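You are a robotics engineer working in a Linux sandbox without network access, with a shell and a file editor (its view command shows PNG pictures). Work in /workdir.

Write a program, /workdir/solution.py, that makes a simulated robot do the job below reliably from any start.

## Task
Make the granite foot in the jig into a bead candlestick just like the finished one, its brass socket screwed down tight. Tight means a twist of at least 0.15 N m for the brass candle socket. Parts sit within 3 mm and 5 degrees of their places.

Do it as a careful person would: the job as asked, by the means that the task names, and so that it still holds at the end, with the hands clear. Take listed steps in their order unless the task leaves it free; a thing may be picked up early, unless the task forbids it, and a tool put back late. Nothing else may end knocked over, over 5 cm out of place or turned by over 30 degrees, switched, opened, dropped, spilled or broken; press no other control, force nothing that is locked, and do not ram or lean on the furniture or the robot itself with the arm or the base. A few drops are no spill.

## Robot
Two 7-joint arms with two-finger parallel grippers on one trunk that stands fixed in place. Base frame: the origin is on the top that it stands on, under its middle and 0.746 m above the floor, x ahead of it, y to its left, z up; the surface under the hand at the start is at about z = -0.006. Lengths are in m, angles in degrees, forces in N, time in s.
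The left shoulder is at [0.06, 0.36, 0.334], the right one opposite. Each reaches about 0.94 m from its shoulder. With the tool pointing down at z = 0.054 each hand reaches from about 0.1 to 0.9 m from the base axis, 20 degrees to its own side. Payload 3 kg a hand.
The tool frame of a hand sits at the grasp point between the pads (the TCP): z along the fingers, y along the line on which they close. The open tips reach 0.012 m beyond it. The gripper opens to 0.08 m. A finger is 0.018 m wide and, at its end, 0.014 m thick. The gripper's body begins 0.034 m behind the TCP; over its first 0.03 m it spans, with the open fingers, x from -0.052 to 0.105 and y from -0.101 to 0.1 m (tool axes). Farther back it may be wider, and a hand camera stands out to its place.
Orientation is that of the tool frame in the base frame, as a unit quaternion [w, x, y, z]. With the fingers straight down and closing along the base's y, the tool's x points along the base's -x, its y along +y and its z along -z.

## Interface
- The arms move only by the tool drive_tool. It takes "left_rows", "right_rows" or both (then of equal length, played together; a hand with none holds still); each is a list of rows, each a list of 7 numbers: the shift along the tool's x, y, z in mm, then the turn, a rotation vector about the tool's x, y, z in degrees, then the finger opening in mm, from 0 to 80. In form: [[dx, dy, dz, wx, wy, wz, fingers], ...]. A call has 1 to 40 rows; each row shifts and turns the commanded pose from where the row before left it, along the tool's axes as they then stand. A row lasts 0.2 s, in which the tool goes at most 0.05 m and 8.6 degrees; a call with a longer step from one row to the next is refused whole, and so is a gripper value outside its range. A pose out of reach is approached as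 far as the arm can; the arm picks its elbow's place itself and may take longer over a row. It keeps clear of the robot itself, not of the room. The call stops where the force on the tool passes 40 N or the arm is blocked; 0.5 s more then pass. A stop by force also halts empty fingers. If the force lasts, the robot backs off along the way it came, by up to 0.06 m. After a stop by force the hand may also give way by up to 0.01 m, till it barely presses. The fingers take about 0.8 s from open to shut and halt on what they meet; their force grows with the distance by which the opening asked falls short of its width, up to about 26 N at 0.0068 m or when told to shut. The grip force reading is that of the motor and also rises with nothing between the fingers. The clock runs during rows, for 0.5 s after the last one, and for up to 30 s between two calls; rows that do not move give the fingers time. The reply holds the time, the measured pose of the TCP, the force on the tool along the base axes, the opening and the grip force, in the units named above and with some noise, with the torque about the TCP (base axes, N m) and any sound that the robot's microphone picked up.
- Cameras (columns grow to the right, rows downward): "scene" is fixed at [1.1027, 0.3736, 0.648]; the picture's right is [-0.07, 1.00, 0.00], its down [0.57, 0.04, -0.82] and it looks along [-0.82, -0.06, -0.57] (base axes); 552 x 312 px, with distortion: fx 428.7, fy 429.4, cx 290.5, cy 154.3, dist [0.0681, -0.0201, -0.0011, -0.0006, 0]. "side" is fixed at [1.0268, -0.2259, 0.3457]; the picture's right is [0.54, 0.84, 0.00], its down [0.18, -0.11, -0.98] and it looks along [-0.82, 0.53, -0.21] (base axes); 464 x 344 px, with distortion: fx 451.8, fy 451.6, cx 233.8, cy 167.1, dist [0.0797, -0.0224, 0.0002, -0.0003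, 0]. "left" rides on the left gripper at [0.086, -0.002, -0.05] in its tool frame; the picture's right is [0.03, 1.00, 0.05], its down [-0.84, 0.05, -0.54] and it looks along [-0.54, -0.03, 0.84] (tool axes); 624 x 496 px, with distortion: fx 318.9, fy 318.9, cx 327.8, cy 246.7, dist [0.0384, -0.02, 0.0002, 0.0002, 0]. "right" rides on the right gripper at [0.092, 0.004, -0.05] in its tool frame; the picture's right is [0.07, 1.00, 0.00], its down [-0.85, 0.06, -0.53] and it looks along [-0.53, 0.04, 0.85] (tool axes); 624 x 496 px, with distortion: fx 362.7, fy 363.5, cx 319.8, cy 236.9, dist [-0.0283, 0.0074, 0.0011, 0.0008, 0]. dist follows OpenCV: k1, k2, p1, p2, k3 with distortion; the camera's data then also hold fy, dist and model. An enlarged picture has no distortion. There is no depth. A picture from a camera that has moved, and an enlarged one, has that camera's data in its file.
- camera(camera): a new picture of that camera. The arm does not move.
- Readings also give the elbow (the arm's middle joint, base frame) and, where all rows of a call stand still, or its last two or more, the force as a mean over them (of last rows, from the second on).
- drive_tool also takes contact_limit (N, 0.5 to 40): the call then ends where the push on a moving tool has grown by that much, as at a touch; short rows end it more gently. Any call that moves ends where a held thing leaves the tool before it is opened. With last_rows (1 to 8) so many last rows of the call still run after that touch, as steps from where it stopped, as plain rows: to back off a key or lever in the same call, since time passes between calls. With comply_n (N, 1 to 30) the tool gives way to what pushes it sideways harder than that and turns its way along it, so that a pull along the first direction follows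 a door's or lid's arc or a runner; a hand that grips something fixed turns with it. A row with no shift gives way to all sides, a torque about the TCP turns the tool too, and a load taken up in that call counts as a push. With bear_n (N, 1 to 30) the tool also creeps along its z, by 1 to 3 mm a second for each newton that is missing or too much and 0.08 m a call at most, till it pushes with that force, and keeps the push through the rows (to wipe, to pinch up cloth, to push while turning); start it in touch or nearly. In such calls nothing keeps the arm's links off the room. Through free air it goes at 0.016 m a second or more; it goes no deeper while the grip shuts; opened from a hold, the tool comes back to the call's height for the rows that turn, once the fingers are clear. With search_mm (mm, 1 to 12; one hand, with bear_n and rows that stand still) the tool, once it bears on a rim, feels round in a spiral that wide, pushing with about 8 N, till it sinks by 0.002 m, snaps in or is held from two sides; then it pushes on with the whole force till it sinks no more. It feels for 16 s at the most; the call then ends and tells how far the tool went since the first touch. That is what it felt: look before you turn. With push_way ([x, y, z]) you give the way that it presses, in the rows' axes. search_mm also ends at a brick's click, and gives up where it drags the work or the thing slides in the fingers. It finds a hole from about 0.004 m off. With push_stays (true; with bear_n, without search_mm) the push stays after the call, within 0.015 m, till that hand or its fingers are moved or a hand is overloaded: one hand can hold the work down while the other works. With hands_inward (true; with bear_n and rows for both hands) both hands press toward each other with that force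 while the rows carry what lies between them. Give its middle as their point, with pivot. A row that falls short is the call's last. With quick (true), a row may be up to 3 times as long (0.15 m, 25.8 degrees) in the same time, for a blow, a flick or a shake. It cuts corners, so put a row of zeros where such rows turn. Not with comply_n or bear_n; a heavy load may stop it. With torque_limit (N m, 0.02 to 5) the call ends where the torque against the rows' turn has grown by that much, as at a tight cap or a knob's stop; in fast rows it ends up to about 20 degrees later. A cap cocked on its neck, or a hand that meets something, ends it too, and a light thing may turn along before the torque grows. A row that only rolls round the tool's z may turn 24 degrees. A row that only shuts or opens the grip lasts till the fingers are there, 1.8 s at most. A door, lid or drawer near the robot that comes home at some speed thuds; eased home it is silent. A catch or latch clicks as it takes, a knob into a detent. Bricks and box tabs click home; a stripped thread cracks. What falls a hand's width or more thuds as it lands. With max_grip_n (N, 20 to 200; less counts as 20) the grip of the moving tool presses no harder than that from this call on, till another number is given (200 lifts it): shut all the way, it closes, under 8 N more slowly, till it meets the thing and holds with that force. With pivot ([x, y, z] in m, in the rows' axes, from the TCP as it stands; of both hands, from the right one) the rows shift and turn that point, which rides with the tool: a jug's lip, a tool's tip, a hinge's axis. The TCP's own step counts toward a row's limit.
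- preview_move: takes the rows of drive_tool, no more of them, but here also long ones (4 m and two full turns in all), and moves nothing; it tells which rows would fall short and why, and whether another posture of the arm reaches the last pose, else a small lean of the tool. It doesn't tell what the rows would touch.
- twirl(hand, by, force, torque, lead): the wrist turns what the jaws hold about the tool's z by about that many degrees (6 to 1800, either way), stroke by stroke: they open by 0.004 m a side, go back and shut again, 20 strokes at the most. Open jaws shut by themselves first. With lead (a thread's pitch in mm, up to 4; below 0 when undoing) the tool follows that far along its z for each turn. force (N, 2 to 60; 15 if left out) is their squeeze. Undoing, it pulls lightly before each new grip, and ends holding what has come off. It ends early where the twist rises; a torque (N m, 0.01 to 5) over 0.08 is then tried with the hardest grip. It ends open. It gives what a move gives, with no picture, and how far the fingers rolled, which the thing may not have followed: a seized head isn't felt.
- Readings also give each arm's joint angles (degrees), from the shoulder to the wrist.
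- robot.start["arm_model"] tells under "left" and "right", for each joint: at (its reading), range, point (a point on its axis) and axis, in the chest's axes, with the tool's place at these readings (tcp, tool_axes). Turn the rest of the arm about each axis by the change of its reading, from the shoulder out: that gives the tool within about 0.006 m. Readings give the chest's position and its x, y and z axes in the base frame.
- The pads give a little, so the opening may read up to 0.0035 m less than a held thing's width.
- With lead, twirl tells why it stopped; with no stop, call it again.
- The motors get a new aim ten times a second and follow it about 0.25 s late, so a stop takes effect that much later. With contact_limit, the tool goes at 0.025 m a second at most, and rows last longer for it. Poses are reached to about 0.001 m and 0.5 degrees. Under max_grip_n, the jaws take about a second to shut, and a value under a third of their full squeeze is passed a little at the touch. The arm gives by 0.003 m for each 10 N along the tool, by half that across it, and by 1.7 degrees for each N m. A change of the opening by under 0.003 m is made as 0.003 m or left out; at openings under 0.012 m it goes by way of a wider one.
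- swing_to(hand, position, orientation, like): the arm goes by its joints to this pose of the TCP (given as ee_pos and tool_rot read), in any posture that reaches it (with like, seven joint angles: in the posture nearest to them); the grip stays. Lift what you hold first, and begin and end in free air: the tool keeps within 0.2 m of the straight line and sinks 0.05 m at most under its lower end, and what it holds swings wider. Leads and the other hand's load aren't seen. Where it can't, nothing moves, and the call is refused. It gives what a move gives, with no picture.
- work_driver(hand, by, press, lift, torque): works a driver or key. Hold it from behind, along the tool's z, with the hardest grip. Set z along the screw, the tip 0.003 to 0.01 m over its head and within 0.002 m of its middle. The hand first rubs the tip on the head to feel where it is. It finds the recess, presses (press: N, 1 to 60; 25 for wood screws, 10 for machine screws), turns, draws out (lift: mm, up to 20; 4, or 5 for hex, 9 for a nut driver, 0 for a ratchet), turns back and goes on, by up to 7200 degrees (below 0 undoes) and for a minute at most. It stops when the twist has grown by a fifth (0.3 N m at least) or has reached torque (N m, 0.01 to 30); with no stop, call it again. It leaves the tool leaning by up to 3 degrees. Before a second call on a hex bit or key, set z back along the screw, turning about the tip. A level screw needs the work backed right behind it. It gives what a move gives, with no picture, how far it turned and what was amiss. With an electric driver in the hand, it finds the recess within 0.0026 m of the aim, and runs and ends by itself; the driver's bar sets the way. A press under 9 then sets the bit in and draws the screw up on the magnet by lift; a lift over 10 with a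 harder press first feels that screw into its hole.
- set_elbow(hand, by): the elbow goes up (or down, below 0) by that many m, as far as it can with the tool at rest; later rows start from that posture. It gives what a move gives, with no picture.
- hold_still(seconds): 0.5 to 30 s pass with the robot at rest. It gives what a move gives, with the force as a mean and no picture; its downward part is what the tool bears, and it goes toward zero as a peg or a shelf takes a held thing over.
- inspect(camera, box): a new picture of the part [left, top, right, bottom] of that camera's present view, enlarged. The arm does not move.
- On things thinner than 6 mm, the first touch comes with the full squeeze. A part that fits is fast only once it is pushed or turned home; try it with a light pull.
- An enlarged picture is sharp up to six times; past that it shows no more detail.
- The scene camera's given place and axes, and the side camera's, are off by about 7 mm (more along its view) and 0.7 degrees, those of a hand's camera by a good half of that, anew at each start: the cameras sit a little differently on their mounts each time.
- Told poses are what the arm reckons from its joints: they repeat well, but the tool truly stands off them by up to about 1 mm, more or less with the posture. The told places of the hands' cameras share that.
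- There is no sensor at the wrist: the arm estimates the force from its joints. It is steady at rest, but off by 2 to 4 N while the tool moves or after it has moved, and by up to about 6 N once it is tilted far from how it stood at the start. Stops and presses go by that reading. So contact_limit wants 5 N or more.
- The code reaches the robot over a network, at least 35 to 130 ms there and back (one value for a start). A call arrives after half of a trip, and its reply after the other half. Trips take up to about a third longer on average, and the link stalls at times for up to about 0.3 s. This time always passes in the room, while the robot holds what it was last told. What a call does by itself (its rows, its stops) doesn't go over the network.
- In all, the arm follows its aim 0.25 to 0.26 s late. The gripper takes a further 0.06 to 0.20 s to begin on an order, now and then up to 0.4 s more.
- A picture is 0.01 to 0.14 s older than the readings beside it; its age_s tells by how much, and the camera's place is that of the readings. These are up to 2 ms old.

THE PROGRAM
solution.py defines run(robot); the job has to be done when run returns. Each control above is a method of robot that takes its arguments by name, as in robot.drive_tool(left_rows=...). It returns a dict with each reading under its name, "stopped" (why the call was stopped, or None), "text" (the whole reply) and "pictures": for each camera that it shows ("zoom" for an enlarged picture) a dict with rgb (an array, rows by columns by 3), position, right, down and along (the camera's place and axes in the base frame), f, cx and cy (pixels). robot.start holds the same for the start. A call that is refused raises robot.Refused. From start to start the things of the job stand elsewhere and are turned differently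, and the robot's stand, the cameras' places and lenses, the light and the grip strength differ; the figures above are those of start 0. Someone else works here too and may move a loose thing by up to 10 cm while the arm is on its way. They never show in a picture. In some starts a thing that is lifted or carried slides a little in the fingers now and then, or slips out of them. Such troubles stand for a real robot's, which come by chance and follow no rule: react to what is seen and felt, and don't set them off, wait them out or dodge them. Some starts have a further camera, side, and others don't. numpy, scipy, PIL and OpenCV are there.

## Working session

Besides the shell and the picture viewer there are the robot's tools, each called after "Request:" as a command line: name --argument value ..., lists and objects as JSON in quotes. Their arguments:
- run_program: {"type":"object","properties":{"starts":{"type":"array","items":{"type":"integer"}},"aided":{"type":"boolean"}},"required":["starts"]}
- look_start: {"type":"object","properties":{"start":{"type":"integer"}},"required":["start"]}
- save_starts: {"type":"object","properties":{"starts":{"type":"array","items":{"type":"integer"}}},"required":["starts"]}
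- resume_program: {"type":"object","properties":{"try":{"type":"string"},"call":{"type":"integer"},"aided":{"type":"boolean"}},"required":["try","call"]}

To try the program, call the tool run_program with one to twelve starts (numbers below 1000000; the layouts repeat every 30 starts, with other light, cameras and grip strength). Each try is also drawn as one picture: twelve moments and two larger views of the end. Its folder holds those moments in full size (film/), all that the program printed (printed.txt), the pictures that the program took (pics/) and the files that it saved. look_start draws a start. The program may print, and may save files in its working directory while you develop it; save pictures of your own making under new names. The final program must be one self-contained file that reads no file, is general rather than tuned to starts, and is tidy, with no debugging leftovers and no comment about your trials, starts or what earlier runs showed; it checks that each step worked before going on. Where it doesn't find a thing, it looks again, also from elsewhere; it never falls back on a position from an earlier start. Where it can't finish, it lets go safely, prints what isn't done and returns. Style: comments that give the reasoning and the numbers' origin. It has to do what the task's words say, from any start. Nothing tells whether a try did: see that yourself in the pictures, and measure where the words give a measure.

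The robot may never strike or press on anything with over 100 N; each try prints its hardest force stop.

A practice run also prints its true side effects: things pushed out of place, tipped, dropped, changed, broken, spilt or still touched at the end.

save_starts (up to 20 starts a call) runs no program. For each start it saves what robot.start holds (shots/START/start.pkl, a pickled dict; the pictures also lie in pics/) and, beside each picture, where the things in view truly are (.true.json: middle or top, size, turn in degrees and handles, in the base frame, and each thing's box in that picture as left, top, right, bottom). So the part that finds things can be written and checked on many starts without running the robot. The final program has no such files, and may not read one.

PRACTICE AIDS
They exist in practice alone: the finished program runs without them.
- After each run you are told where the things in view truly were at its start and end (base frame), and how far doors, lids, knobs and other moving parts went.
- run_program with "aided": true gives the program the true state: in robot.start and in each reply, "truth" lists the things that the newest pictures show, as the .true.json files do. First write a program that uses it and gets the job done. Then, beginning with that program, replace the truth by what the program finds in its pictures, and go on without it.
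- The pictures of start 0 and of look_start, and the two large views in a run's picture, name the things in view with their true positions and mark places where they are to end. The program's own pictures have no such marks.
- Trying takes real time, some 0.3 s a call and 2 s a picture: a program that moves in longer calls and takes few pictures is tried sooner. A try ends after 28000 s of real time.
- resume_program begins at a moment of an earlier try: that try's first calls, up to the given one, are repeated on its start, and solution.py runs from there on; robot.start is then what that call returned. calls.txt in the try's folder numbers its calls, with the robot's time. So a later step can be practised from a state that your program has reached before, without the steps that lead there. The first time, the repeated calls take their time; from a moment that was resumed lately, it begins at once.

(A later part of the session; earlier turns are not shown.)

```bash
cd /workdir && cat src/20_vision.py src/30_shapes.py
```

```text
# ---------------------------------------------------------------------------
# Pictures and edge fitting
# ---------------------------------------------------------------------------

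class View:
    """One picture with its camera. The rows of axes are right, down and along."""

    def __init__(self, picture, mount_error=(0,) * 6):
        self.rgb = np.ascontiguousarray(picture["rgb"], np.uint8)
        self.told_eye = np.array(picture["position"], float)
        self.told_axes = Rotation.from_matrix([picture["right"], picture["down"], picture["along"]]).as_matrix()
        self.correct(np.array(mount_error, float))
        self.focal = np.array([picture["f"], picture.get("fy") or picture["f"]], float)
        self.middle = np.array([picture["cx"], picture["cy"]], float)
        dist = picture.get("dist")
        self.dist = np.zeros(5) if dist is None else np.array(dist, float)
        self.size = np.array(self.rgb.shape[1::-1])
        self.covered = np.zeros(self.rgb.shape[:2], np.uint8)
        self._edges = {}

    def correct(self, mount_error):
        """mount_error is a shift and a rotation vector, both in the camera's told axes."""
        self.eye = self.told_eye + mount_error[:3] @ self.told_axes
        self.axes = Rotation.from_rotvec(mount_error[3:]).as_matrix().T @ self.told_axes

    def _distort(self, xy):
        k1, k2, p1, p2, k3 = self.dist
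        x, y = xy[..., 0], xy[..., 1]
        r2 = np.minimum(x * x + y * y, 2.0)     # the polynomial folds back far outside the picture
        gain = 1 + r2 * (k1 + r2 * (k2 + r2 * k3))
        return np.stack([x * gain + 2 * p1 * x * y + p2 * (r2 + 2 * x * x),
                         y * gain + p1 * (r2 + 2 * y * y) + 2 * p2 * x * y], -1)

    def project(self, points):
        local = (np.asarray(points, float) - self.eye) @ self.axes.T
        xy = local[..., :2] / np.maximum(local[..., 2:], 1e-4)
        return (self._distort(xy) if self.dist.any() else xy) * self.focal + self.middle

    def rays(self, pixels):
        seen = (np.asarray(pixels, float) - self.middle) / self.focal
        xy = seen.copy()
        for _ in range(6):
            xy += seen - self._distort(xy)
        return unit(np.concatenate([xy, np.ones_like(xy[..., :1])], -1) @ self.axes)

    def on_level(self, pixels, z):
        """Where the rays through these pixels meet the horizontal plane at height z."""
        rays = self.rays(pixels)
        return self.eye + rays * ((z - self.eye[2]) / np.minimum(rays[..., 2:], -1e-3))

    def holds(self, pixels, border=2):
        return np.all((pixels >= border) & (pixels <= self.size - 1 - border), -1)

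    def cover(self, corners):
        """Mark what a convex thing in front of the camera hides."""
        hull = cv2.convexHull(np.clip(self.project(corners), -9000, 9000).astype(np.int32))
        cv2.fillConvexPoly(self.covered, hull, 1)

    def shows(self, points):
        pixels = self.project(points)
        return self.holds(pixels) & (sample(self.covered, pixels) == 0)

    def pixels_per_metre(self, point):
        return self.focal[0] / max((np.asarray(point) - self.eye) @ self.axes[2], 1e-3)

    def colours(self, points):
        return sample(self.rgb, self.project(points)).astype(float)

    def edges(self, blur):
        """Per pixel: cosine and sine of twice the edge normal's angle, and the edge's strength.
        Doubling the angle drops the edge's sign, which depends on light and background."""
        if blur not in self._edges:
            # The square root evens out contrast between shade and sunlight.
            image = cv2.GaussianBlur(np.sqrt(self.rgb.astype(np.float32) + 12), (0, 0), blur)
            gx = cv2.Scharr(image, -1, 1, 0) * (blur / 32)
            gy = cv2.Scharr(image, -1, 0, 1) * (blur / 32)
            c, s = (gx * gx - gy * gy).sum(2), 2 * (gx * gy).sum(2)
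            power = np.hypot(c, s) + 1e-9
            self._edges[blur] = np.dstack([c / power, s / power, np.sqrt(power)])
        return self._edges[blur]


FAINT_EDGE = 0.12       # strength of a step of about four grey levels, a little over the grain


def sample(image, pixels):
    """Bilinear samples of an image at pixel places of any shape."""
    flat = np.asarray(pixels, np.float32).reshape(-1, 2)
    padded = np.resize(flat, (len(flat) // 1024 + 1, 1024, 2))     # remap wants a modest 2-D map
    values = cv2.remap(image, padded, None, cv2.INTER_LINEAR)
    return values.reshape(-1, *image.shape[2:])[:len(flat)].reshape(*pixels.shape[:-1], *image.shape[2:])


def outline_in(view, points, tangents):
    """Pixels and picture normals of model edges."""
    pixels = view.project(points)
    along = unit(view.project(points + 1e-4 * tangents) - pixels)
    return pixels, along[..., ::-1] * [1, -1]


def alignment(view, pixels, normals, blur):
    """How well the picture's edges run along the model's (-1 to 1), and their strength."""
    found = sample(view.edges(blur), pixels)
    nx, ny = normals[..., 0], normals[..., 1]
    return found[..., 0] * (nx * nx - ny * ny) + found[..., 1] * 2 * nx * ny, found[..., 2]


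def agreement(view, points, normals, shifts, blur):
    """Support for each point of an outline at each shift: near 1 on the real thing,
    about 0 on clutter or a bare top. The shifts are taken in batches to keep the arrays small."""
    batches = []
    for batch in np.array_split(shifts, len(shifts) // 500 + 1):
        aligned, strength = alignment(view, view.project(points + batch[:, None]), np.float32(normals), blur)
        batches.append(aligned * (aligned * strength) ** 2 / (strength ** 2 + FAINT_EDGE ** 2))
    return np.vstack(batches)


def by_sector(pixels, values):
    """Means of values along an outline, for each sixth of the way round it."""
    if len(pixels) < 12:
        return []
    sectors = np.arctan2(*(pixels - pixels.mean(0)).T) // (np.pi / 3)
    return [values[..., sectors == sector].mean(-1) for sector in np.unique(sectors) if (sectors == sector).sum() > 2]


def all_round(sectors, floor):
    """Their geometric mean: one strong edge, or a match in one picture of two, then counts for little."""
    return np.exp(np.log(np.maximum(sectors, 0) + floor).mean(0)) - floor


def nearest_edges(view, pixels, normals, reach):
    """Offset along each normal to the like-running edges within about reach pixels,
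    and a weight (0 to 1) that says how surely there is one."""
    blur = 1.0 if reach < 3 else 1.6
    step = max(0.5, reach / 8)
    offsets = np.arange(-2.5 * reach - step, 2.5 * reach + 1.5 * step, step)
    places = pixels[:, None] + offsets[:, None] * normals[:, None]
    aligned, strength = alignment(view, places, normals[:, None], blur)
    before, here, after = strength[:, :-2], strength[:, 1:-1], strength[:, 2:]
    peak = (here > before) & (here >= after) & view.holds(places[:, 1:-1])
    at = offsets[1:-1] + step * np.clip(0.5 * (after - before) / (2 * here - before - after + 1e-9), -0.5, 0.5)
    weight = (peak * np.maximum(aligned[:, 1:-1], 0) ** 4 * here ** 2 / (here ** 2 + FAINT_EDGE ** 2)
              * np.exp(-0.5 * (at / reach) ** 2))
    share = weight ** 2
    return (share * at).sum(1) / (share.sum(1) + 1e-12), weight.max(1)


def fit_edges(views, model, place, spread, reaches):
    """Pull a model's edges onto those of the pictures (Gauss-Newton with a narrowing search).

    model(x, view) gives the visible edge points and tangents in the model's own frame and
    place(x, points, view) puts them into the room. The parameters x start at zero, with spread as
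    their prior standard deviation. reaches are the search widths in metres, one per round.
    Returns x and the share of the outline that was found."""
    spread = np.asarray(spread, float)
    x, found = np.zeros(len(spread)), 0.0
    for reach in reaches:
        normal_matrix, pull, sectors = np.eye(len(x)), -x / spread, []
        for view in views:
            own, tangents = model(x, view)
            if len(own) == 0:
                continue
            points = place(x, own, view)
            pixels, normals = outline_in(view, points, place(x, own + tangents, view) - points)
            width = max(0.9, reach * view.pixels_per_metre(points.mean(0)))
            offset, weight = nearest_edges(view, pixels, normals, width)
            slopes = np.column_stack([
                ((view.project(place(x + nudge, own, view)) - pixels) * normals).sum(1) / 0.01
                for nudge in np.diag(spread * 0.01)])
            trust = weight / (0.7 * width) ** 2
            normal_matrix += slopes.T @ (slopes * trust[:, None])
            pull += slopes.T @ (offset * trust)
            sectors += by_sector(pixels, weight)
        if not sectors:
            return x, 0.0
        x, found = x + spread * np.linalg.solve(normal_matrix, pull), all_round(sectors, 0.02)
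    return x, found


def narrowing(first, last):
    """Search widths that shrink by about a third per round, with a repeat at the end."""
    rounds = max(2, int(np.log(first / last) / np.log(1.45)) + 2)
    return [*np.geomspace(first, last, rounds), last]




def common_features(first, second):
    """Pixels in two pictures from above that show the same small marks."""
    sift = cv2.SIFT_create(600, contrastThreshold=0.02)
    keys, descriptions = zip(*(sift.detectAndCompute(view.rgb, None) for view in (first, second)))
    if not all(keys):
        return np.zeros((2, 0, 2))
    matches = cv2.BFMatcher(crossCheck=True).match(*descriptions)
    pixels = np.array([[keys[0][m.queryIdx].pt for m in matches], [keys[1][m.trainIdx].pt for m in matches]])
    return pixels[:, np.linalg.norm(first.on_level(pixels[0], 0) - second.on_level(pixels[1], 0), axis=1) < 0.04]


# ---------------------------------------------------------------------------
# The parts, as bodies of revolution
# ---------------------------------------------------------------------------

class Shape:
    """A turned part. Its profile is a list of (radius, height) in mm that runs from the bore
    outward along the underside, up the outside and back in along the top."""

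    CELL = 0.1 * MM

    def __init__(self, profile):
        self.profile = np.array(profile, float) * MM
        self.radius, self.height = self.profile.max(0)
        self.runs = np.diff(self.profile, axis=0)
        self.normals = unit(self.runs[:, ::-1] * [1, -1])
        cells = np.round(self.profile / self.CELL).astype(np.int32) + [0, 2]
        filled = cv2.fillPoly(np.zeros(cells.max(0)[::-1] + 3, np.uint8), [cells], 1)
        self.solid = cv2.erode(filled, np.ones((5, 5), np.uint8))   # so that a grazing ray counts as free

    def stretched(self, factor):
        return Shape(self.profile / MM * [1, factor])

    def visible(self, points, eye):
        steps = np.linspace(0.07, 1, 40)[:, None] ** 2 * 2.5 * max(self.radius, 0.01)
        path = points[:, None] + steps * unit(eye - points)[:, None]
        cells = np.stack([path[..., 2] / self.CELL + 2.5, np.hypot(path[..., 0], path[..., 1]) / self.CELL + 0.5], -1)
        rows, columns = np.clip(cells.astype(int), 0, np.array(self.solid.shape) - 1).T
        return ~self.solid[rows, columns].any(0)

    def edges(self, eye):
        """Points and tangents of the outline and the sharp rims as seen from eye (own frame)."""
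        points, tangents, spacing = [], [], min(1.2 * MM, self.radius / 7)
        for (r, z), before, after in zip(self.profile[1:-1], self.normals, self.normals[1:]):
            angles = np.linspace(0, 2 * np.pi, int(2 * np.pi * r / spacing) + 8, endpoint=False)
            out = np.column_stack([np.cos(angles), np.sin(angles), 0 * angles])
            to_eye = np.column_stack([out @ eye - r, np.full(len(out), eye[2] - z)])
            faces = to_eye @ before > 0, to_eye @ after > 0
            shown = faces[0] | faces[1] if before @ after < 0.82 else faces[0] ^ faces[1]
            points.append(out[shown] * r + z * UP)
            tangents.append(out[shown][:, [1, 0, 2]] * [-1, 1, 0])
        for (r, z), run, normal in zip(self.profile, self.runs, self.normals):
            grazing = (normal[0] * r - normal[1] * (eye[2] - z)) / (normal[0] * np.hypot(*eye[:2]) + 1e-12)
            count = round(np.linalg.norm(run) / spacing)
            for side in (-1, 1) if abs(grazing) < 1 and count else ():
                angle = np.arctan2(eye[1], eye[0]) + side * np.arccos(grazing)
                plane = np.array([[np.cos(angle), np.sin(angle), 0], UP])
                points.append(([r, z] + (np.arange(count)[:, None] + 0.5) / count * run) @ plane)
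                tangents.append(np.tile(unit(run) @ plane, (count, 1)))
        points, tangents = np.concatenate(points), np.concatenate(tangents)
        seen = np.flatnonzero(self.visible(points, eye))
        # Rims seen edge-on pile up on one line, which must not count several times.
        cells = np.floor(unit(points[seen] - eye) @ frame_about(eye)[:, :2] * np.linalg.norm(eye) / (0.8 * spacing))
        seen = seen[np.sort(np.unique(cells @ [1, 1e4], return_index=True)[1])]
        return points[seen], tangents[seen]

    def surface(self, eye, spacing=2.5 * MM):
        """Points spread over the part of the surface that faces eye."""
        points = []
        for start, run, normal in zip(self.profile, self.runs, self.normals):
            count = round(np.linalg.norm(run) / spacing)
            for r, z in start + (np.arange(count)[:, None] + 0.5) / max(count, 1) * run:
                angles = np.arange(0, 2 * np.pi, spacing / r)
                out = np.column_stack([np.cos(angles), np.sin(angles), 0 * angles])
                ring = out * r + z * UP
                points.append(ring[((out * normal[0] + UP * normal[1]) * unit(eye - ring)).sum(1) > 0.45])
        points = np.concatenate(points)
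        return points[self.visible(points, eye)]


def bored(outside):
    """A bead's profile from its outside; every bead has the same countersunk bore."""
    height = outside[-1][1]
    return [(2.9, height / 2), (2.9, 0.9), (3.8, 0), *outside, (3.8, height), (2.9, height - 0.9), (2.9, height / 2)]


def mirrored(lower_half):
    return bored(lower_half + [(r, 2 * lower_half[-1][1] - z) for r, z in lower_half[-2::-1]])


# Outlines traced from close pictures. A set of parts may be some percent larger or smaller.
BARREL = mirrored([(10.5, 0), (13, 2.1), (14.6, 7.2), (15, 13)])
BALL = mirrored([(8.8, 0), (11, 1.1), (12.7, 2.7), (14.3, 5.6), (15.7, 10.3), (16, 14.5)])
SHAPES = {name: Shape(profile) for name, profile in {
    "teal": BARREL,
    "purple": BARREL,
    "red": BALL,
    "green": BALL,
    "yellow": mirrored([(6.4, 0), (13.4, 8), (13.9, 11)]),
    "blue": bored([(6.9, 0), (11.4, 6.2), (13.1, 10.5), (14.4, 17), (14.3, 20.5), (12.8, 22)]),
    "pan": [(2.9, 2), (2.9, 1), (3.8, 0), (10, 0), (19, 2), (26.4, 6.1), (27.8, 11), (26.7, 11), (24.7, 7.6), (19, 4.2),
            (10, 3), (2.9, 3), (2.9, 2)],
    "socket": [(0, 9), (2.4, 9), (2.6, 0.9), (3.6, 0), (8, 0), (8, 1.8), (6, 5), (6.4, 9), (11, 12.8),
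               (14, 19), (14.1, 33.9), (14.5, 34.9), (14.5, 37), (11, 37), (11, 18), (0, 18)],
    "cream": mirrored([(7.7, 0), (9.3, 0.5), (11, 2.3), (12.1, 5.7), (12.4, 10)]),
}.items()}
BEADS = [name for name in SHAPES if name not in ("pan", "socket")]
RIB_DEPTH = {"cream": 0.5 * MM}     # its outline wavers by this much round the profile
SAME_BOTH_WAYS = [name for name in BEADS if name != "blue"]

# The foot is a granite slab with a brass collar and a rod. In the jig it stands on a plate, between cleats.
SLAB_HALF, SLAB_HEIGHT = 36 * MM, 20.5 * MM
PLATE_HALF, PLATE_HEIGHT = 70 * MM, 9 * MM
CLEAT_REACH = 52 * MM
PAN_LEVEL = 146 * MM        # over the slab's underside, where the rod's thread begins
COLLAR = Shape([(0, 0), (15, 0), (15, 1.2), (10, 3.4), (10, 6.3), (0, 6.3)])
POST = Shape([*COLLAR.profile[:-1] / MM, (2.5, 6.3), (2.5, 134.9), (1.5, 136.8), (0, 136.8)])
THREAD = Shape([(0, 0), (2.45, 0), (2.45, 10.1), (1.5, 12), (0, 12)])
TIP = Shape([(2.45, 0), (2.45, 5.6), (1.5, 7.5), (0, 7.5)])     # what shows over the pan
PAN_FLOOR = 3 * MM          # its thickness under the socket
CROWN = Shape(np.vstack([SHAPES["pan"].profile[2:11], SHAPES["socket"].profile[4:] + [0, PAN_FLOOR]]) / MM)


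@dataclass
class Body:
    """A shape somewhere: middle is half way up its axis, and axis points from its bottom to its top."""
    name: str
    shape: Shape
    middle: np.ndarray
    axis: np.ndarray
    scale: float

    @property
    def radius(self):
        return self.shape.radius * self.scale

    @property
    def height(self):
        return self.shape.height * self.scale

    def at(self, share):
        """The point on the axis at this share of the height."""
        return self.middle + (share - 0.5) * self.height * self.axis

    def placed(self, own):
        return self.at(0) + self.scale * own @ frame_about(self.axis).T

    def own(self, point):
        return (point - self.at(0)) @ frame_about(self.axis) / self.scale

    def surface(self, view):
        points = self.placed(self.shape.surface(self.own(view.eye)))
        return points[view.shows(points)]

    def moved(self, position, rotation):
        """The body, given in a frame with this pose, as it stands outside that frame."""
        return replace(self, middle=position + rotation @ self.middle, axis=rotation @ self.axis)

    def within(self, position, rotation):
        return self.moved(-position @ rotation, rotation.T)

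    def outline(self, view):
        points, tangents = self.shape.edges(self.own(view.eye))
        return self.placed(points), tangents @ frame_about(self.axis).T


def fit_body(views, body, reach, shift=(5, 5, 5), lean=0.0, grow=0.0):
    """Fit a body to pictures. shift (mm), lean (degrees) and grow are the doubts about its place,
    axis and scale. Returns the fitted body and the share of its outline that was found."""
    frame = frame_about(body.axis)

    def pose(x):
        rotation = frame @ Rotation.from_rotvec([*x[3:5], 0]).as_matrix()
        return body.middle + x[:3], rotation, body.scale + x[5]

    def model(x, view):
        middle, rotation, scale = pose(x)
        points, tangents = body.shape.edges((view.eye - middle) @ rotation / scale + centre)
        shown = view.shows(place(x, points, view))
        return points[shown], tangents[shown]

    def place(x, own, view):
        middle, rotation, scale = pose(x)
        slip = x[6:].reshape(-1, 2)[views.index(view)] @ view.axes[:2]
        return middle + scale * (own - centre) @ rotation.T + slip

    centre = body.shape.height / 2 * UP
    # The arm's errors differ between views, by about a thousandth of their distance.
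    slips = [np.linalg.norm(views[0].eye - views[-1].eye) / 1000] * (2 * len(views))
    spread = np.r_[np.multiply(shift, MM), np.radians([lean, lean]), grow, slips] + 1e-8
    x, found = fit_edges(views, model, place, spread, narrowing(reach, RIB_DEPTH.get(body.name, 0.1 * MM)))
    middle, rotation, scale = pose(x)
    return replace(body, middle=middle, axis=rotation[:, 2], scale=scale), found


def support(views, outline, shifts, step):
    """Agreement (0 to 1) of an outline with the pictures at each of many shifts, step apart."""
    sectors, in_sight = [], 0.0
    for view in views:
        points, tangents = outline(view)
        shown = view.shows(points)
        if shown.any():
            some = np.flatnonzero(shown)[::shown.sum() // 150 + 1]
            pixels, normals = outline_in(view, points[some], tangents[some])
            blur = 2.0 ** np.round(np.log2(np.clip(0.3 * step * view.pixels_per_metre(points.mean(0)), 1, 8)))
            sectors += by_sector(pixels, agreement(view, points[some], normals, shifts, blur))
            in_sight += shown.mean()
    # A mostly hidden outline proves little.
    return all_round(sectors, 0.1) * min(in_sight / 0.6, 1) if sectors else np.zeros(len(shifts))


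SEEN, SURE = 0.22, 0.38     # shares of an outline found: chance gives about 0.1, a clear view 0.5 and more


def shifts_within(step, sideways, upward=0.0):
    return grid_points(*[np.arange(-round(r / step), round(r / step) + 1) * step for r in (sideways, sideways, upward)])


def matches(views, guesses, step, shifts):
    """Slide each guessed body about. Yields the agreement and the body for each distinct match, best first."""
    scores = np.array([support(views, body.outline, shifts, step) for body in guesses])
    while scores.max() > -1:
        guess, shift = np.unravel_index(scores.argmax(), scores.shape)
        yield scores.max(), replace(guesses[guess], middle=guesses[guess].middle + shifts[shift])
        scores[guess, np.linalg.norm(shifts - shifts[shift], axis=1) < 2.5 * step] = -1


def locate(views, guesses, step, shifts, tries=4, **doubts):
    """Fit the few best matches: only the true one has much of its outline found to within a pixel."""
    fits = [fit_body(views, body, step, **doubts)
            for _, body in itertools.islice(matches(views, guesses, step, shifts), tries)]
    return max(fits, key=lambda fit: fit[1])
```

```bash
cd /workdir && cat src/35_find.py; ls; ls runs 2>/dev/null | tail -20; cat dev/ed.py dev/fake.py dev/t.py
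```

```text
# ---------------------------------------------------------------------------
# Recognising things
# ---------------------------------------------------------------------------

# Ranges of hue (degrees) and saturation, wide enough for lamplight and daylight alike.
COLOURS = {"teal": (143, 198, 0.3, 1), "green": (75, 135, 0.3, 1), "blue": (210, 258, 0.18, 1),
           "purple": (262, 330, 0.25, 1), "red": (345, 375, 0.5, 1), "yellow": (33, 63, 0.6, 1),
           "cream": (10, 75, 0, 0.55), "pan": (10, 75, 0, 0.48), "socket": (18, 56, 0.38, 1)}
RIGHT_COLOUR = 0.35     # share of a part's surface that has to be within its range; the rest may be glint or shade
# How a part can come to rest, as its axis' angle over the horizontal.
REST_ANGLES = {"yellow": (90, 41, 0), "blue": (90, 14, -90), "pan": (90, -90), "socket": (90, 18, 0, -90)}


def colour_likeness(name, rgb):
    hsv = cv2.cvtColor(np.float32(rgb).reshape(1, -1, 3) / 255, cv2.COLOR_RGB2HSV).reshape(np.shape(rgb))
    hue, saturation = hsv[..., 0], hsv[..., 1]
    first, last, palest, fullest = COLOURS[name]
    off_hue = np.abs((hue - (first + last) / 2 + 180) % 360 - 180) - (last - first) / 2
    off_hue = np.maximum(off_hue, 0) * np.clip(saturation / 0.1 - 1, 0, 1)      # white has no hue
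    off_saturation = np.maximum(np.maximum(palest - saturation, saturation - fullest), 0)
    glare = np.sort(rgb)[..., 1] > 250       # in full sun any colour can burn out
    return np.maximum(np.exp(-(off_hue / 7) ** 2 - (off_saturation / 0.09) ** 2), 0.4 * glare)


def colour_match(views, body):
    colours = np.vstack([view.colours(body.surface(view)) for view in views])
    return colour_likeness(body.name, colours).mean() if len(colours) else 0.0


def peaks(score, least, spacing):
    """Pixels and values of the local maxima over least, best first."""
    rows, columns = np.nonzero((score == ndimage.maximum_filter(score, int(spacing) * 2 + 1)) & (score > least))
    order = np.argsort(-score[rows, columns])
    return np.column_stack([columns, rows])[order], score[rows, columns][order]


def well_apart(scored, distance):
    """Of entries that begin with a score and a place, the best at each place."""
    kept = []
    for entry in sorted(scored, key=lambda entry: -entry[0]):
        if all(apart(entry[1], other[1]) > distance for other in kept):
            kept.append(entry)
    return kept


def pixels_per_mm(view):
    return view.pixels_per_metre(view.on_level(view.size / 2, 0.0)) * MM


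def blurred(image, sigma):
    return cv2.GaussianBlur(np.float32(image), (0, 0), sigma, borderType=cv2.BORDER_CONSTANT)


def granite_places(views):
    """Where slabs of speckled stone may be, likeliest first. Little else has strong edges
    in all directions within a few mm, all over a patch as wide as a foot."""
    found = []
    for view in views:
        mm = pixels_per_mm(view)
        gy, gx = np.gradient(blurred(np.log(view.rgb.min(2) + 20.0), 0.5 * mm) * mm)
        xx, yy, xy = (blurred(product, 2.5 * mm) for product in (gx * gx, gy * gy, gx * gy))
        weaker = np.sqrt(np.abs(xx + yy - np.hypot(xx - yy, 2 * xy)) / 2)
        pixels, shares = peaks(blurred((weaker > 0.07) & (view.covered == 0), 25 * mm), 0.3, 40 * mm)
        found += zip(shares, view.on_level(pixels, SLAB_HEIGHT))
    return [place for _, place in well_apart(found, 0.08)]


def roundness(view, radius):
    """How well the edges at about this distance from each pixel run round it."""
    mm = pixels_per_mm(view)
    half = int((radius / MM + 7) * mm)
    y, x = np.mgrid[-half:half + 1, -half:half + 1]
    ring = np.exp(-0.5 * ((np.hypot(x, y) / mm - radius / MM) / 2.2) ** 2)
    ring = ring / ring.sum() * np.exp(2j * np.arctan2(y, x))
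    cosine, sine, strength = cv2.split(view.edges(1.0))
    weight = strength ** 2 / (strength ** 2 + FAINT_EDGE ** 2) * (view.covered == 0)

    def round_ring(image, kernel):
        return cv2.filter2D(image * weight, -1, kernel, borderType=cv2.BORDER_CONSTANT)

    # A straight edge that grazes the ring scores too, so what all runs one way is taken off.
    one_way = np.hypot(round_ring(cosine, np.abs(ring)), round_ring(sine, np.abs(ring)))
    return round_ring(cosine, ring.real) + round_ring(sine, ring.imag) - 0.5 * one_way


def likely_pixels(view, name, scale):
    """The few places in a picture from above that are roundish and coloured like a part."""
    mm, radius = pixels_per_mm(view), SHAPES[name].radius * scale
    colour = blurred(colour_likeness(name, view.rgb), 0.4 * radius / MM * mm)
    return peaks(roundness(view, radius) * colour, 0.03, 12 * mm)[0][:4]


def resting_poses(name, scale, view, pixel, level, yaw_step):
    """The ways a part may lie on a surface at this level so as to show at this pixel."""
    shape = SHAPES[name]
    for angle in np.radians(REST_ANGLES.get(name, (90, 0))):
        above = scale * ((shape.profile - [0, shape.height / 2]) @ [np.cos(angle), -np.sin(angle)]).max()
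        span = 1 if np.cos(angle) < 0.1 else 180 if angle == 0 and name in SAME_BOTH_WAYS else 360
        for yaw in range(0, span, yaw_step):
            yield Body(name, shape, view.on_level(pixel, level + above),
                       heading(yaw) * np.cos(angle) + UP * np.sin(angle), scale)


def square_outline(middle, half, yaw):
    along = np.repeat([heading(yaw + more) for more in range(0, 360, 90)], 15, 0)
    return middle + half * (np.cross(along, UP) + np.tile(np.linspace(-0.9, 0.9, 15), 4)[:, None] * along), along


def locate_post(low, high, base, doubt):
    """The collar near base in the low pictures, then the threaded tip over it in the high ones.
    The polished rod between them is no use: its highlights are stronger than its outline."""
    collars = [Body("collar", COLLAR, base, UP, scale) for scale in (0.95, 1.04)]
    collar, collar_found = locate(low, collars, 1.3 * MM, shifts_within(1.3 * MM, doubt, 0.013), 8, grow=0.04)
    thread = Body("thread", THREAD, collar.at(0) + (POST.height - THREAD.height / 2) * collar.scale * UP, UP, collar.scale)
    thread, thread_found = locate(high, [thread], 0.5 * MM, shifts_within(0.5 * MM, 3 * MM, 4 * MM), 8, grow=0.02)
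    scale = (thread.at(1)[2] - collar.at(0)[2]) / POST.height
    return Body("post", POST, (thread.at(1) + collar.at(0)) / 2, UP, scale), min(collar_found, thread_found)


def read_beads(views, crown, level):
    """The beads of a finished candlestick that stands at this level, from the bottom up: of all
    the orders that fill the space under its pan, the one whose colours and outlines fit best."""
    tallness = (crown.at(0)[2] - level) / PAN_LEVEL
    shapes = {name: SHAPES[name].stretched(tallness / crown.scale) for name in BEADS}

    # The beads' flanks get about half of their light from the table, which fills most of each picture.
    tints = [np.sqrt(np.median(view.rgb, (0, 1)) + 1) for view in views]

    def rate(bead):
        colours = []
        for view, tint in zip(views, tints):
            points = bead.surface(view)
            flank = np.abs(points[:, 2] - bead.middle[2]) < 0.3 * bead.height
            seen = view.colours(points[flank & crown.shape.visible(crown.own(points), crown.own(view.eye))])
            colours += list(seen[seen.max(1) < 250] * tint.min() / tint)
        colour = colour_likeness(bead.name, colours).mean() if colours else 0.4
        return colour / 2 + support(views, bead.outline, shifts_within(MM, MM, MM), MM).max(), colour, bead

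    @cache
    def rated(name, top_mm):
        middle = at_height(crown.middle, level + tallness * (top_mm * MM - SHAPES[name].height / 2))
        return max((rate(Body(name, shapes[name], middle, way_up * UP, crown.scale))
                    for way_up in ((1,) if name in SAME_BOTH_WAYS else (1, -1))), key=lambda rating: rating[0])

    orders = []
    for names in itertools.chain(*(itertools.permutations(BEADS, count) for count in (4, 5, 6))):
        tops = SLAB_HEIGHT + COLLAR.height + np.cumsum([SHAPES[name].height for name in names])
        if abs(tops[-1] - PAN_LEVEL) < 5 * MM:
            scores, colours, beads = zip(*(rated(name, round(top / MM)) for name, top in zip(names, tops)))
            orders.append((np.mean(scores), min(colours), beads))
    (runner_up, _, _), (best, colour, beads) = sorted(orders, key=lambda order: order[0])[-2:]
    if colour < 0.2 or best < runner_up + 0.03:
        raise Setback("not every bead of the candlestick is clear")
    return beads
build.sh
dev
pics
runs
shots
solution.py
src
start0
view
024_start43
024_start48
024_start51
024_start55
024_start59
025_start30
025_start31
025_start33
025_start35
025_start36
025_start37
025_start38
025_start40
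025_start42
025_start43
025_start44
025_start55
026_start30
027_start30
028_start30
def sub(f,*pairs):
    import glob
    p=glob.glob(f'/workdir/src/{f}*.py')[0]; s=open(p).read()
    for a,b in zip(pairs[::2],pairs[1::2]):
        assert s.count(a)>=1,('missing',a)
        s=s.replace(a,b)
    open(p,'w').write(s)
def fn(f,name,new):
    """replace a whole def (method or function) by new text"""
    import glob,ast
    p=glob.glob(f'/workdir/src/{f}*.py')[0]; s=open(p).read()
    n=[n for n in ast.walk(ast.parse(s)) if isinstance(n,ast.FunctionDef) and n.name==name]
    assert len(n)==1,(name,len(n)); n=n[0]
    L=s.split('\n'); a=min([n.lineno]+[d.lineno for d in n.decorator_list])-1; b=n.end_lineno
    new=new.strip('\n')
    if not new:
        while b<len(L) and not L[b].strip(): b+=1
    L[a:b]=new.split('\n') if new else []
    open(p,'w').write('\n'.join(L))
from common import *
import time
src()
np.set_printoptions(suppress=True,linewidth=200)
def layout(s):
    T={kind(n):t for n,t in truth(s).items() if any(w in n for w in ('clay bead','drip pan','candle','granite foot','sample sign'))}
    try: T={**json.load(open('/workdir/dev/extra.json')).get(str(s),{}),**T}
    except FileNotFoundError: pass
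    return T
def builder(s):
    T=layout(s); st=load(s)
    if 'foot' not in T: return None,T
    class R:
        start=st
        def camera(self,camera): return st
    B=Builder(R()); b=B.bench; f=T['foot']; b.scale=sc=f['size'][2]/0.1573
    for h in HANDS: st[h+'_joint angles']=RESTING.copy()
    b.table=f['foot_top_z'][0]-PLATE_HEIGHT*sc
    b.post=Body('post',POST,at_height(f['centre'],f['foot_top_z'][1]-POST.height*sc/2),UP,sc); b.jig_yaw=f['yaw']
    S=T.get('sample',dict(centre=[2,2,0],foot_top_z=[0,.18])); b.sample=Body('sample',CROWN,at_height(S['centre'],S['foot_top_z'][1]-0.02),UP,1)
    b.middle,b.patches=b.post.middle,[(b.post.middle,WORK_RADIUS)]
    for n in SHAPES:
        if n in T: b.loose[n]=Body(n,SHAPES[n],np.array(T[n]['centre']),UP if n!='socket' else -heading(T[n]['yaw']),sc)
    return B,T
def tilt(o): R=o.poses[-1][1]; return round(np.degrees(np.arctan2(R[2,0],-R[2,2])))
if __name__=='__main__':
  for s in eval(sys.argv[1]):
    B,T=builder(s)
    if not B: print(s,'no foot'); continue
    out=[];t0=time.time()
    for n in 'teal cream red yellow blue pan socket'.split():
        o=next(B.rig.workable(B.grip_options(B.bench.loose[n],NO_BALLS),afresh=True),None)
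        out.append(n[:3]+(':NONE' if o is None else ':%s%d%s %.1f'%(o.hand[0],tilt(o),('' if o.detail else 'FETCH')+'/'*int(apart(o.poses[0][0],o.poses[-1][0])>.01)+'^'*int(o.above>0),o.cost)+(str(o.joints.round().astype(int)).replace('  ',' ') if o and (abs(o.joints[2])>50 or abs(o.joints[4])>90 or joint_room(o.joints)<10) else '')))
        B.bench.stack.append(B.seated(n)); B.bench.loose.pop(n)
    print(s,*out,'%.0fs'%(time.time()-t0),flush=True)
from fake import *
for s in eval(sys.argv[1]):
    B,T=builder(s)
    if not B: continue
    b=B.bench
    for n in 'teal cream red yellow blue pan socket'.split(): b.stack.append(B.seated(n)); b.loose.pop(n,None)
    grip=b.stack[-1].at(1)-7*MM*UP; t=time.time()
    for o in itertools.islice(B.rig.workable(B.screw_options(grip,2*b.stack[-1].radius+FINGER_ROOM),afresh=True),1):
        tr,_=follow(o.hand,o.joints,o.poses)
        print(s,grip.round(3),o.hand,'tilt',tilt(o),'stroke',o.detail,'cost %.1f'%o.cost,o.joints.round(),tr[0,-1].round(),'%.0fs'%(time.time()-t))
```

```bash
cd /workdir && cat runs/027_start30/printed.txt | cut -c1-200 | tail -45; echo; cat runs/028_start30/printed.txt | cut -c1-200; cat dev/tw.py; cd dev; python tw.py '025*' | cut -c1-200
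```

```text
658/2 went screw left cost 9.0 tilt 45 105 [-40. -25.   3. 161.  28.  83.  25.] gap 2.5 
left 0.0010902828173271785
0 w28.4 g44 turn -104  0.33 0.31 0.32 [-2.  2.  8.]  
1 w28.6 g44 turn -105  0.15 0.32 0.14 [-1. -0. -2.] ([0.29, 0.421, 0.176], 0) 
2 w28.2 g44 turn -58 STOP 0.08 0.25 0.25 [ 0. -1.  0.]  
3 w28.4 g44 turn -49 STOP 0.0 0.36 0.32 [ 0. -1.  0.]  
4 w28.3 g44 turn -76 STOP 0.0 0.23 0.21 [0. 0. 0.]  
5 w28.4 g45 turn -93 STOP 0.17 0.28 0.23 [ 1.  0. -1.] ([0.29, 0.421, 0.175], 0) 
6 w28.5 g44 turn -105  0.12 0.28 0.32 [-0.  1.  1.]  
7 w28.2 g44 turn -105  0.09 0.02 0.05 [-1. -1. -0.]  
8 w28.4 g44 turn -72 STOP 0.09 0.25 0.25 [0. 1. 0.]  
9 w28.3 g44 turn -26 STOP -0.02 0.12 0.08 [-1. -1.  1.] ([0.291, 0.421, 0.174], 0) 
10 w28.2 g44 turn -36 STOP -0.05 0.35 0.32 [-0.  1.  0.]  
11 w28.5 g43 turn -105  0.22 -0.05 -0.02 [-1.  2.  0.]  
12 w28.5 g44 turn -105  0.22 -0.06 -0.05 [-2.  1.  0.]  
13 w28.2 g44 turn -44 STOP 0.09 0.34 0.34 [-0. -0.  0.] ([0.29, 0.421, 0.174], 0) 
14 w28.2 g44 turn -105  0.15 0.02 0.17 [ 1. -1. -1.]  
15 w28.4 g44 turn -26 STOP -0.05 0.08 0.04 [-1. -1.  0.]  
16 w28.3 g44 turn -43 STOP 0.09 0.22 0.21 [ 1. -1.  0.]  
17 w28.4 g44 turn -51 STOP -0.02 0.24 0.27 [ 1. -1.  0.] ([0.291, 0.422, 0.173], 0) 
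18 w28.2 g44 turn -95 STOP -0.02 0.28 0.28 [-0.  1.  0.]  
19 w28.5 g44 turn -105  0.04 0.29 0.25 [ 0.  1. -0.]  
20 w28.3 g44 turn -54 STOP 0.03 0.18 0.19 [-0. -1. -0.]  
21 w28.5 g44 turn -17 STOP -0.06 -0.08 -0.05 [ 0. -1.  1.] ([0.29, 0.421, 0.173], 0) 
22 w28.2 g45 turn -38 STOP 0.06 0.1 0.11 [1. 1. 0.]  
23 w28.3 g44 turn -105  0.23 0.31 0.29 [-0.  1.  0.]  
24 w28.5 g44 turn -99 STOP 0.13 0.05 0.04 [ 0. -1.  0.]  
25 w28.3 g44 turn -40 STOP 0.04 0.05 0.05 [ 0. -1.  0.] ([0.29, 0.421, 0.172], 0) 
26 w28.4 g44 turn -105  0.12 0.23 0.25 [ 0. -2. -0.]  
27 w28.2 g44 turn -105  0.01 0.05 0.08 [ 2. -2. -0.]  
28 w28.2 g44 turn -48 STOP -0.01 0.24 0.22 [-0. -1.  0.]  
29 w28.3 g44 turn -105  -0.02 0.04 0.09 [ 1. -0.  0.] ([0.29, 0.421, 0.171], 0) 
t: 868.5
left_ee_pos: [0.2904, 0.421, 0.1796]
left_tool_rot: [-0.376, 0.193, 0.902, 0.081]
left_wrist_force: [-1.6, 1.8, -0.6]
left_ft_torque: [-0.25, 0.04, 0.05]
left_width: 0.0285
left_gripper_force: 43.5
left_joint angles: [-3.0, -11.2, 2.0, 157.6, -17.9, 76.5, -14.3]
left_elbow: [0.0798, 0.358, 

658/2 went screw left cost 9.0 tilt 45 105 [-40. -25.   3. 161.  28.  83.  25.] gap 2.5 
left 0.0011866445949837053
16 g17  -0.16 | 0.15 [0.16, 0.18] | 0.18 0.18 [1. 1. 0.]  
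17 g18  0.01 | -0.07 [-0.08, -0.08] | -0.06 -0.07 [-1.  0.  4.] ([0.29, 0.421, 0.172], -134.0) 
18 g17  0.01 | 0.34 [0.29, 0.32] | 0.31 0.31 [1. 1. 0.]  
19 g17  -0.1 | -0.03 [0.1, 0.11] | 0.08 0.08 [1. 1. 0.]  
20 g17  0.09 | 0.21 [0.23, 0.23] | 0.23 0.24 [-1.  1.  0.]  
21 g18  -0.08 | 0.09 [0.2, 0.21] | 0.18 0.17 [ 1. -0. -0.] ([0.29, 0.421, 0.171], 165.0) 
22 g18  0.05 | 0.09 [0.0, -0.06] | -0.09 -0.08 [ 2. -0.  0.]  
23 g18  0.18 | 0.19 [0.09, 0.06] | -0.05 -0.05 [ 1. -1.  0.]  
24 g17  0.04 | 0.44 [0.31, 0.29] | 0.11 0.11 [-2.  1.  0.]  
25 g17  -0.12 | 0.23 [0.15, 0.14] | 0.0 0.01 [1. 1. 0.] ([0.29, 0.421, 0.171], 80.0) 
26 g18  0.02 | 0.02 [0.02, 0.0] | -0.03 -0.11 [-0.  1.  0.]  
27 g18  0.11 | 0.04 [-0.01, -0.02] | -0.14 -0.14 [-0.  2.  0.]  
28 g18  -0.16 | 0.34 [0.18, 0.16] | 0.04 0.03 [-1.  0. -0.]  
29 g25  -0.08 | 0.31 [0.22, 0.15] | 0.02 0.02 [-2. -2.  0.] ([0.29, 0.421, 0.171], 74.0) 
30 g26  0.03 | 0.6 [0.44, 0.36] | 0.19 0.18 [-1.  1.  0.]  
31 g23  0.14 | 0.31 [0.19, 0.19] | 0.06 0.09 [2. 0. 0.]  
32 g26  -0.05 | 0.59 [0.41, 0.34] | 0.11 0.13 [-2.  1.  4.]  
33 g26  0.01 | 0.22 [0.12, 0.09] | 0.11 0.1 [-1. -1. -0.] ([0.29, 0.421, 0.171], 69.0) 
right_width: 0.0395
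right_gripper_force: 0.0
right_joint angles: [-105.4, -20.2, -4.1, 125.1, -1.2, 74.8, -43.9]
right_elbow: [0.0629, -0.3279, 0.659]
chest position: [-0.0, -0.0, 0.334]
chest axes: [[1.0, 0.0, 0.0], [0.0, 1.0, 0.0], [0.0, 0.0, 1.0]]
import sys,glob,re
for f in sorted(glob.glob(f'/workdir/runs/{sys.argv[1]}/trace.txt')):
    L=open(f).read().splitlines(); o=[]
    g=[float(re.search(r' g (\S+)',l)[1]) for l in L if 'fingers<pick' in l]; g=[x for x in g if x>5]
    sc=[l.split()[3] for l in L if 'foot scale' in l]
    for l in L:
        m=re.search(r'twirl .*\] (.*?)\s*([\d.]+) \((\d)',l)
        if m: o.append(('T%d'%float(m[2]) if m[1].strip() else '')+{'2':'.','3':'3'}.get(m[3],m[3]))
    if o: print(f.split('/')[-2],sc[0],'g%.1f'%(sum(g)/len(g)),''.join(o))
025_start33 0.980 g18.6 ............T863T18.
025_start35 0.984 g17.6 ...............T1083T11.
025_start36 0.920 g19.1 ..............T1083T2.
025_start38 1.014 g18.1 .................T1.T9.
025_start40 1.028 g22.0 ................T1083T2.
025_start42 1.010 g18.6 .................T2.T2.
025_start43 0.944 g18.2 .............T2.T11.
025_start44 0.951 g18.6 .............T42.T11.
```

```bash
cd /workdir; ls runs/025_start33; grep -n twirl runs/025_start33/trace.txt | tail -8 | cut -c1-260; tail -12 runs/025_start33/calls.txt | cut -c1-250
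```

```text
calls.txt
film
film.png
log.pkl
pics
printed.txt
solution.py
trace.txt
803:738/153   twirl screw_down<persist at [ 324.5 -267.4  180.8] w 44.1 g 0.0 F [0.5, 0.0, -1.1]   150.0 (2, np.float64(-96.8))
804:749/153   twirl screw_down<persist at [ 324.1 -267.5  180.6] w 44.1 g 0.1 F [-0.4, 0.2, 1.3]   150.0 (2, np.float64(-96.4))
805:760/153   twirl screw_down<persist at [ 324.7 -267.5  179.4] w 42.6 g 0.1 F [0.9, 1.2, 0.1]   150.0 (2, np.float64(-96.2))
806:771/153   twirl screw_down<persist at [ 325.  -267.4  179.5] w 43.9 g 0.1 F [0.4, 0.5, -0.4]   150.0 (2, np.float64(-96.5))
807:782/153   twirl screw_down<persist at [ 324.4 -267.7  178.9] w 44.1 g 0.1 F [2.1, 0.1, 0.8]   150.0 (2, np.float64(-96.3))
808:793/153   twirl screw_down<persist at [ 324.8 -267.2  178.2] w 42.6 g 0.0 F [2.5, 0.6, -0.7]   150.0 (2, np.float64(-96.4))
809:810/153   twirl screw_down<persist at [ 324.5 -267.6  177.7] w 43.9 g 0.1 F [-0.7, 1.1, 0.2] the twist at the wrist rose to the torque asked for  86.0 (3, np.float64(-59.8))
810:826/153   twirl screw_down<persist at [ 325.3 -268.1  178.1] w 43.9 g 0.0 F [1.8, -0.1, 0.7] the twist at the wrist rose to the torque asked for  18.0 (2, np.float64(21.5))
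409 837.5 s swing_to
410 839.4 s swing_to
411 841.4 s swing_to
412 841.4 s inspect
413 844.8 s swing_to
414 844.9 s inspect
415 847.3 s swing_to
416 847.3 s inspect
417 850.5 s swing_to
418 852.6 s swing_to
419 855.3 s swing_to
420 857.1 s swing_to
```

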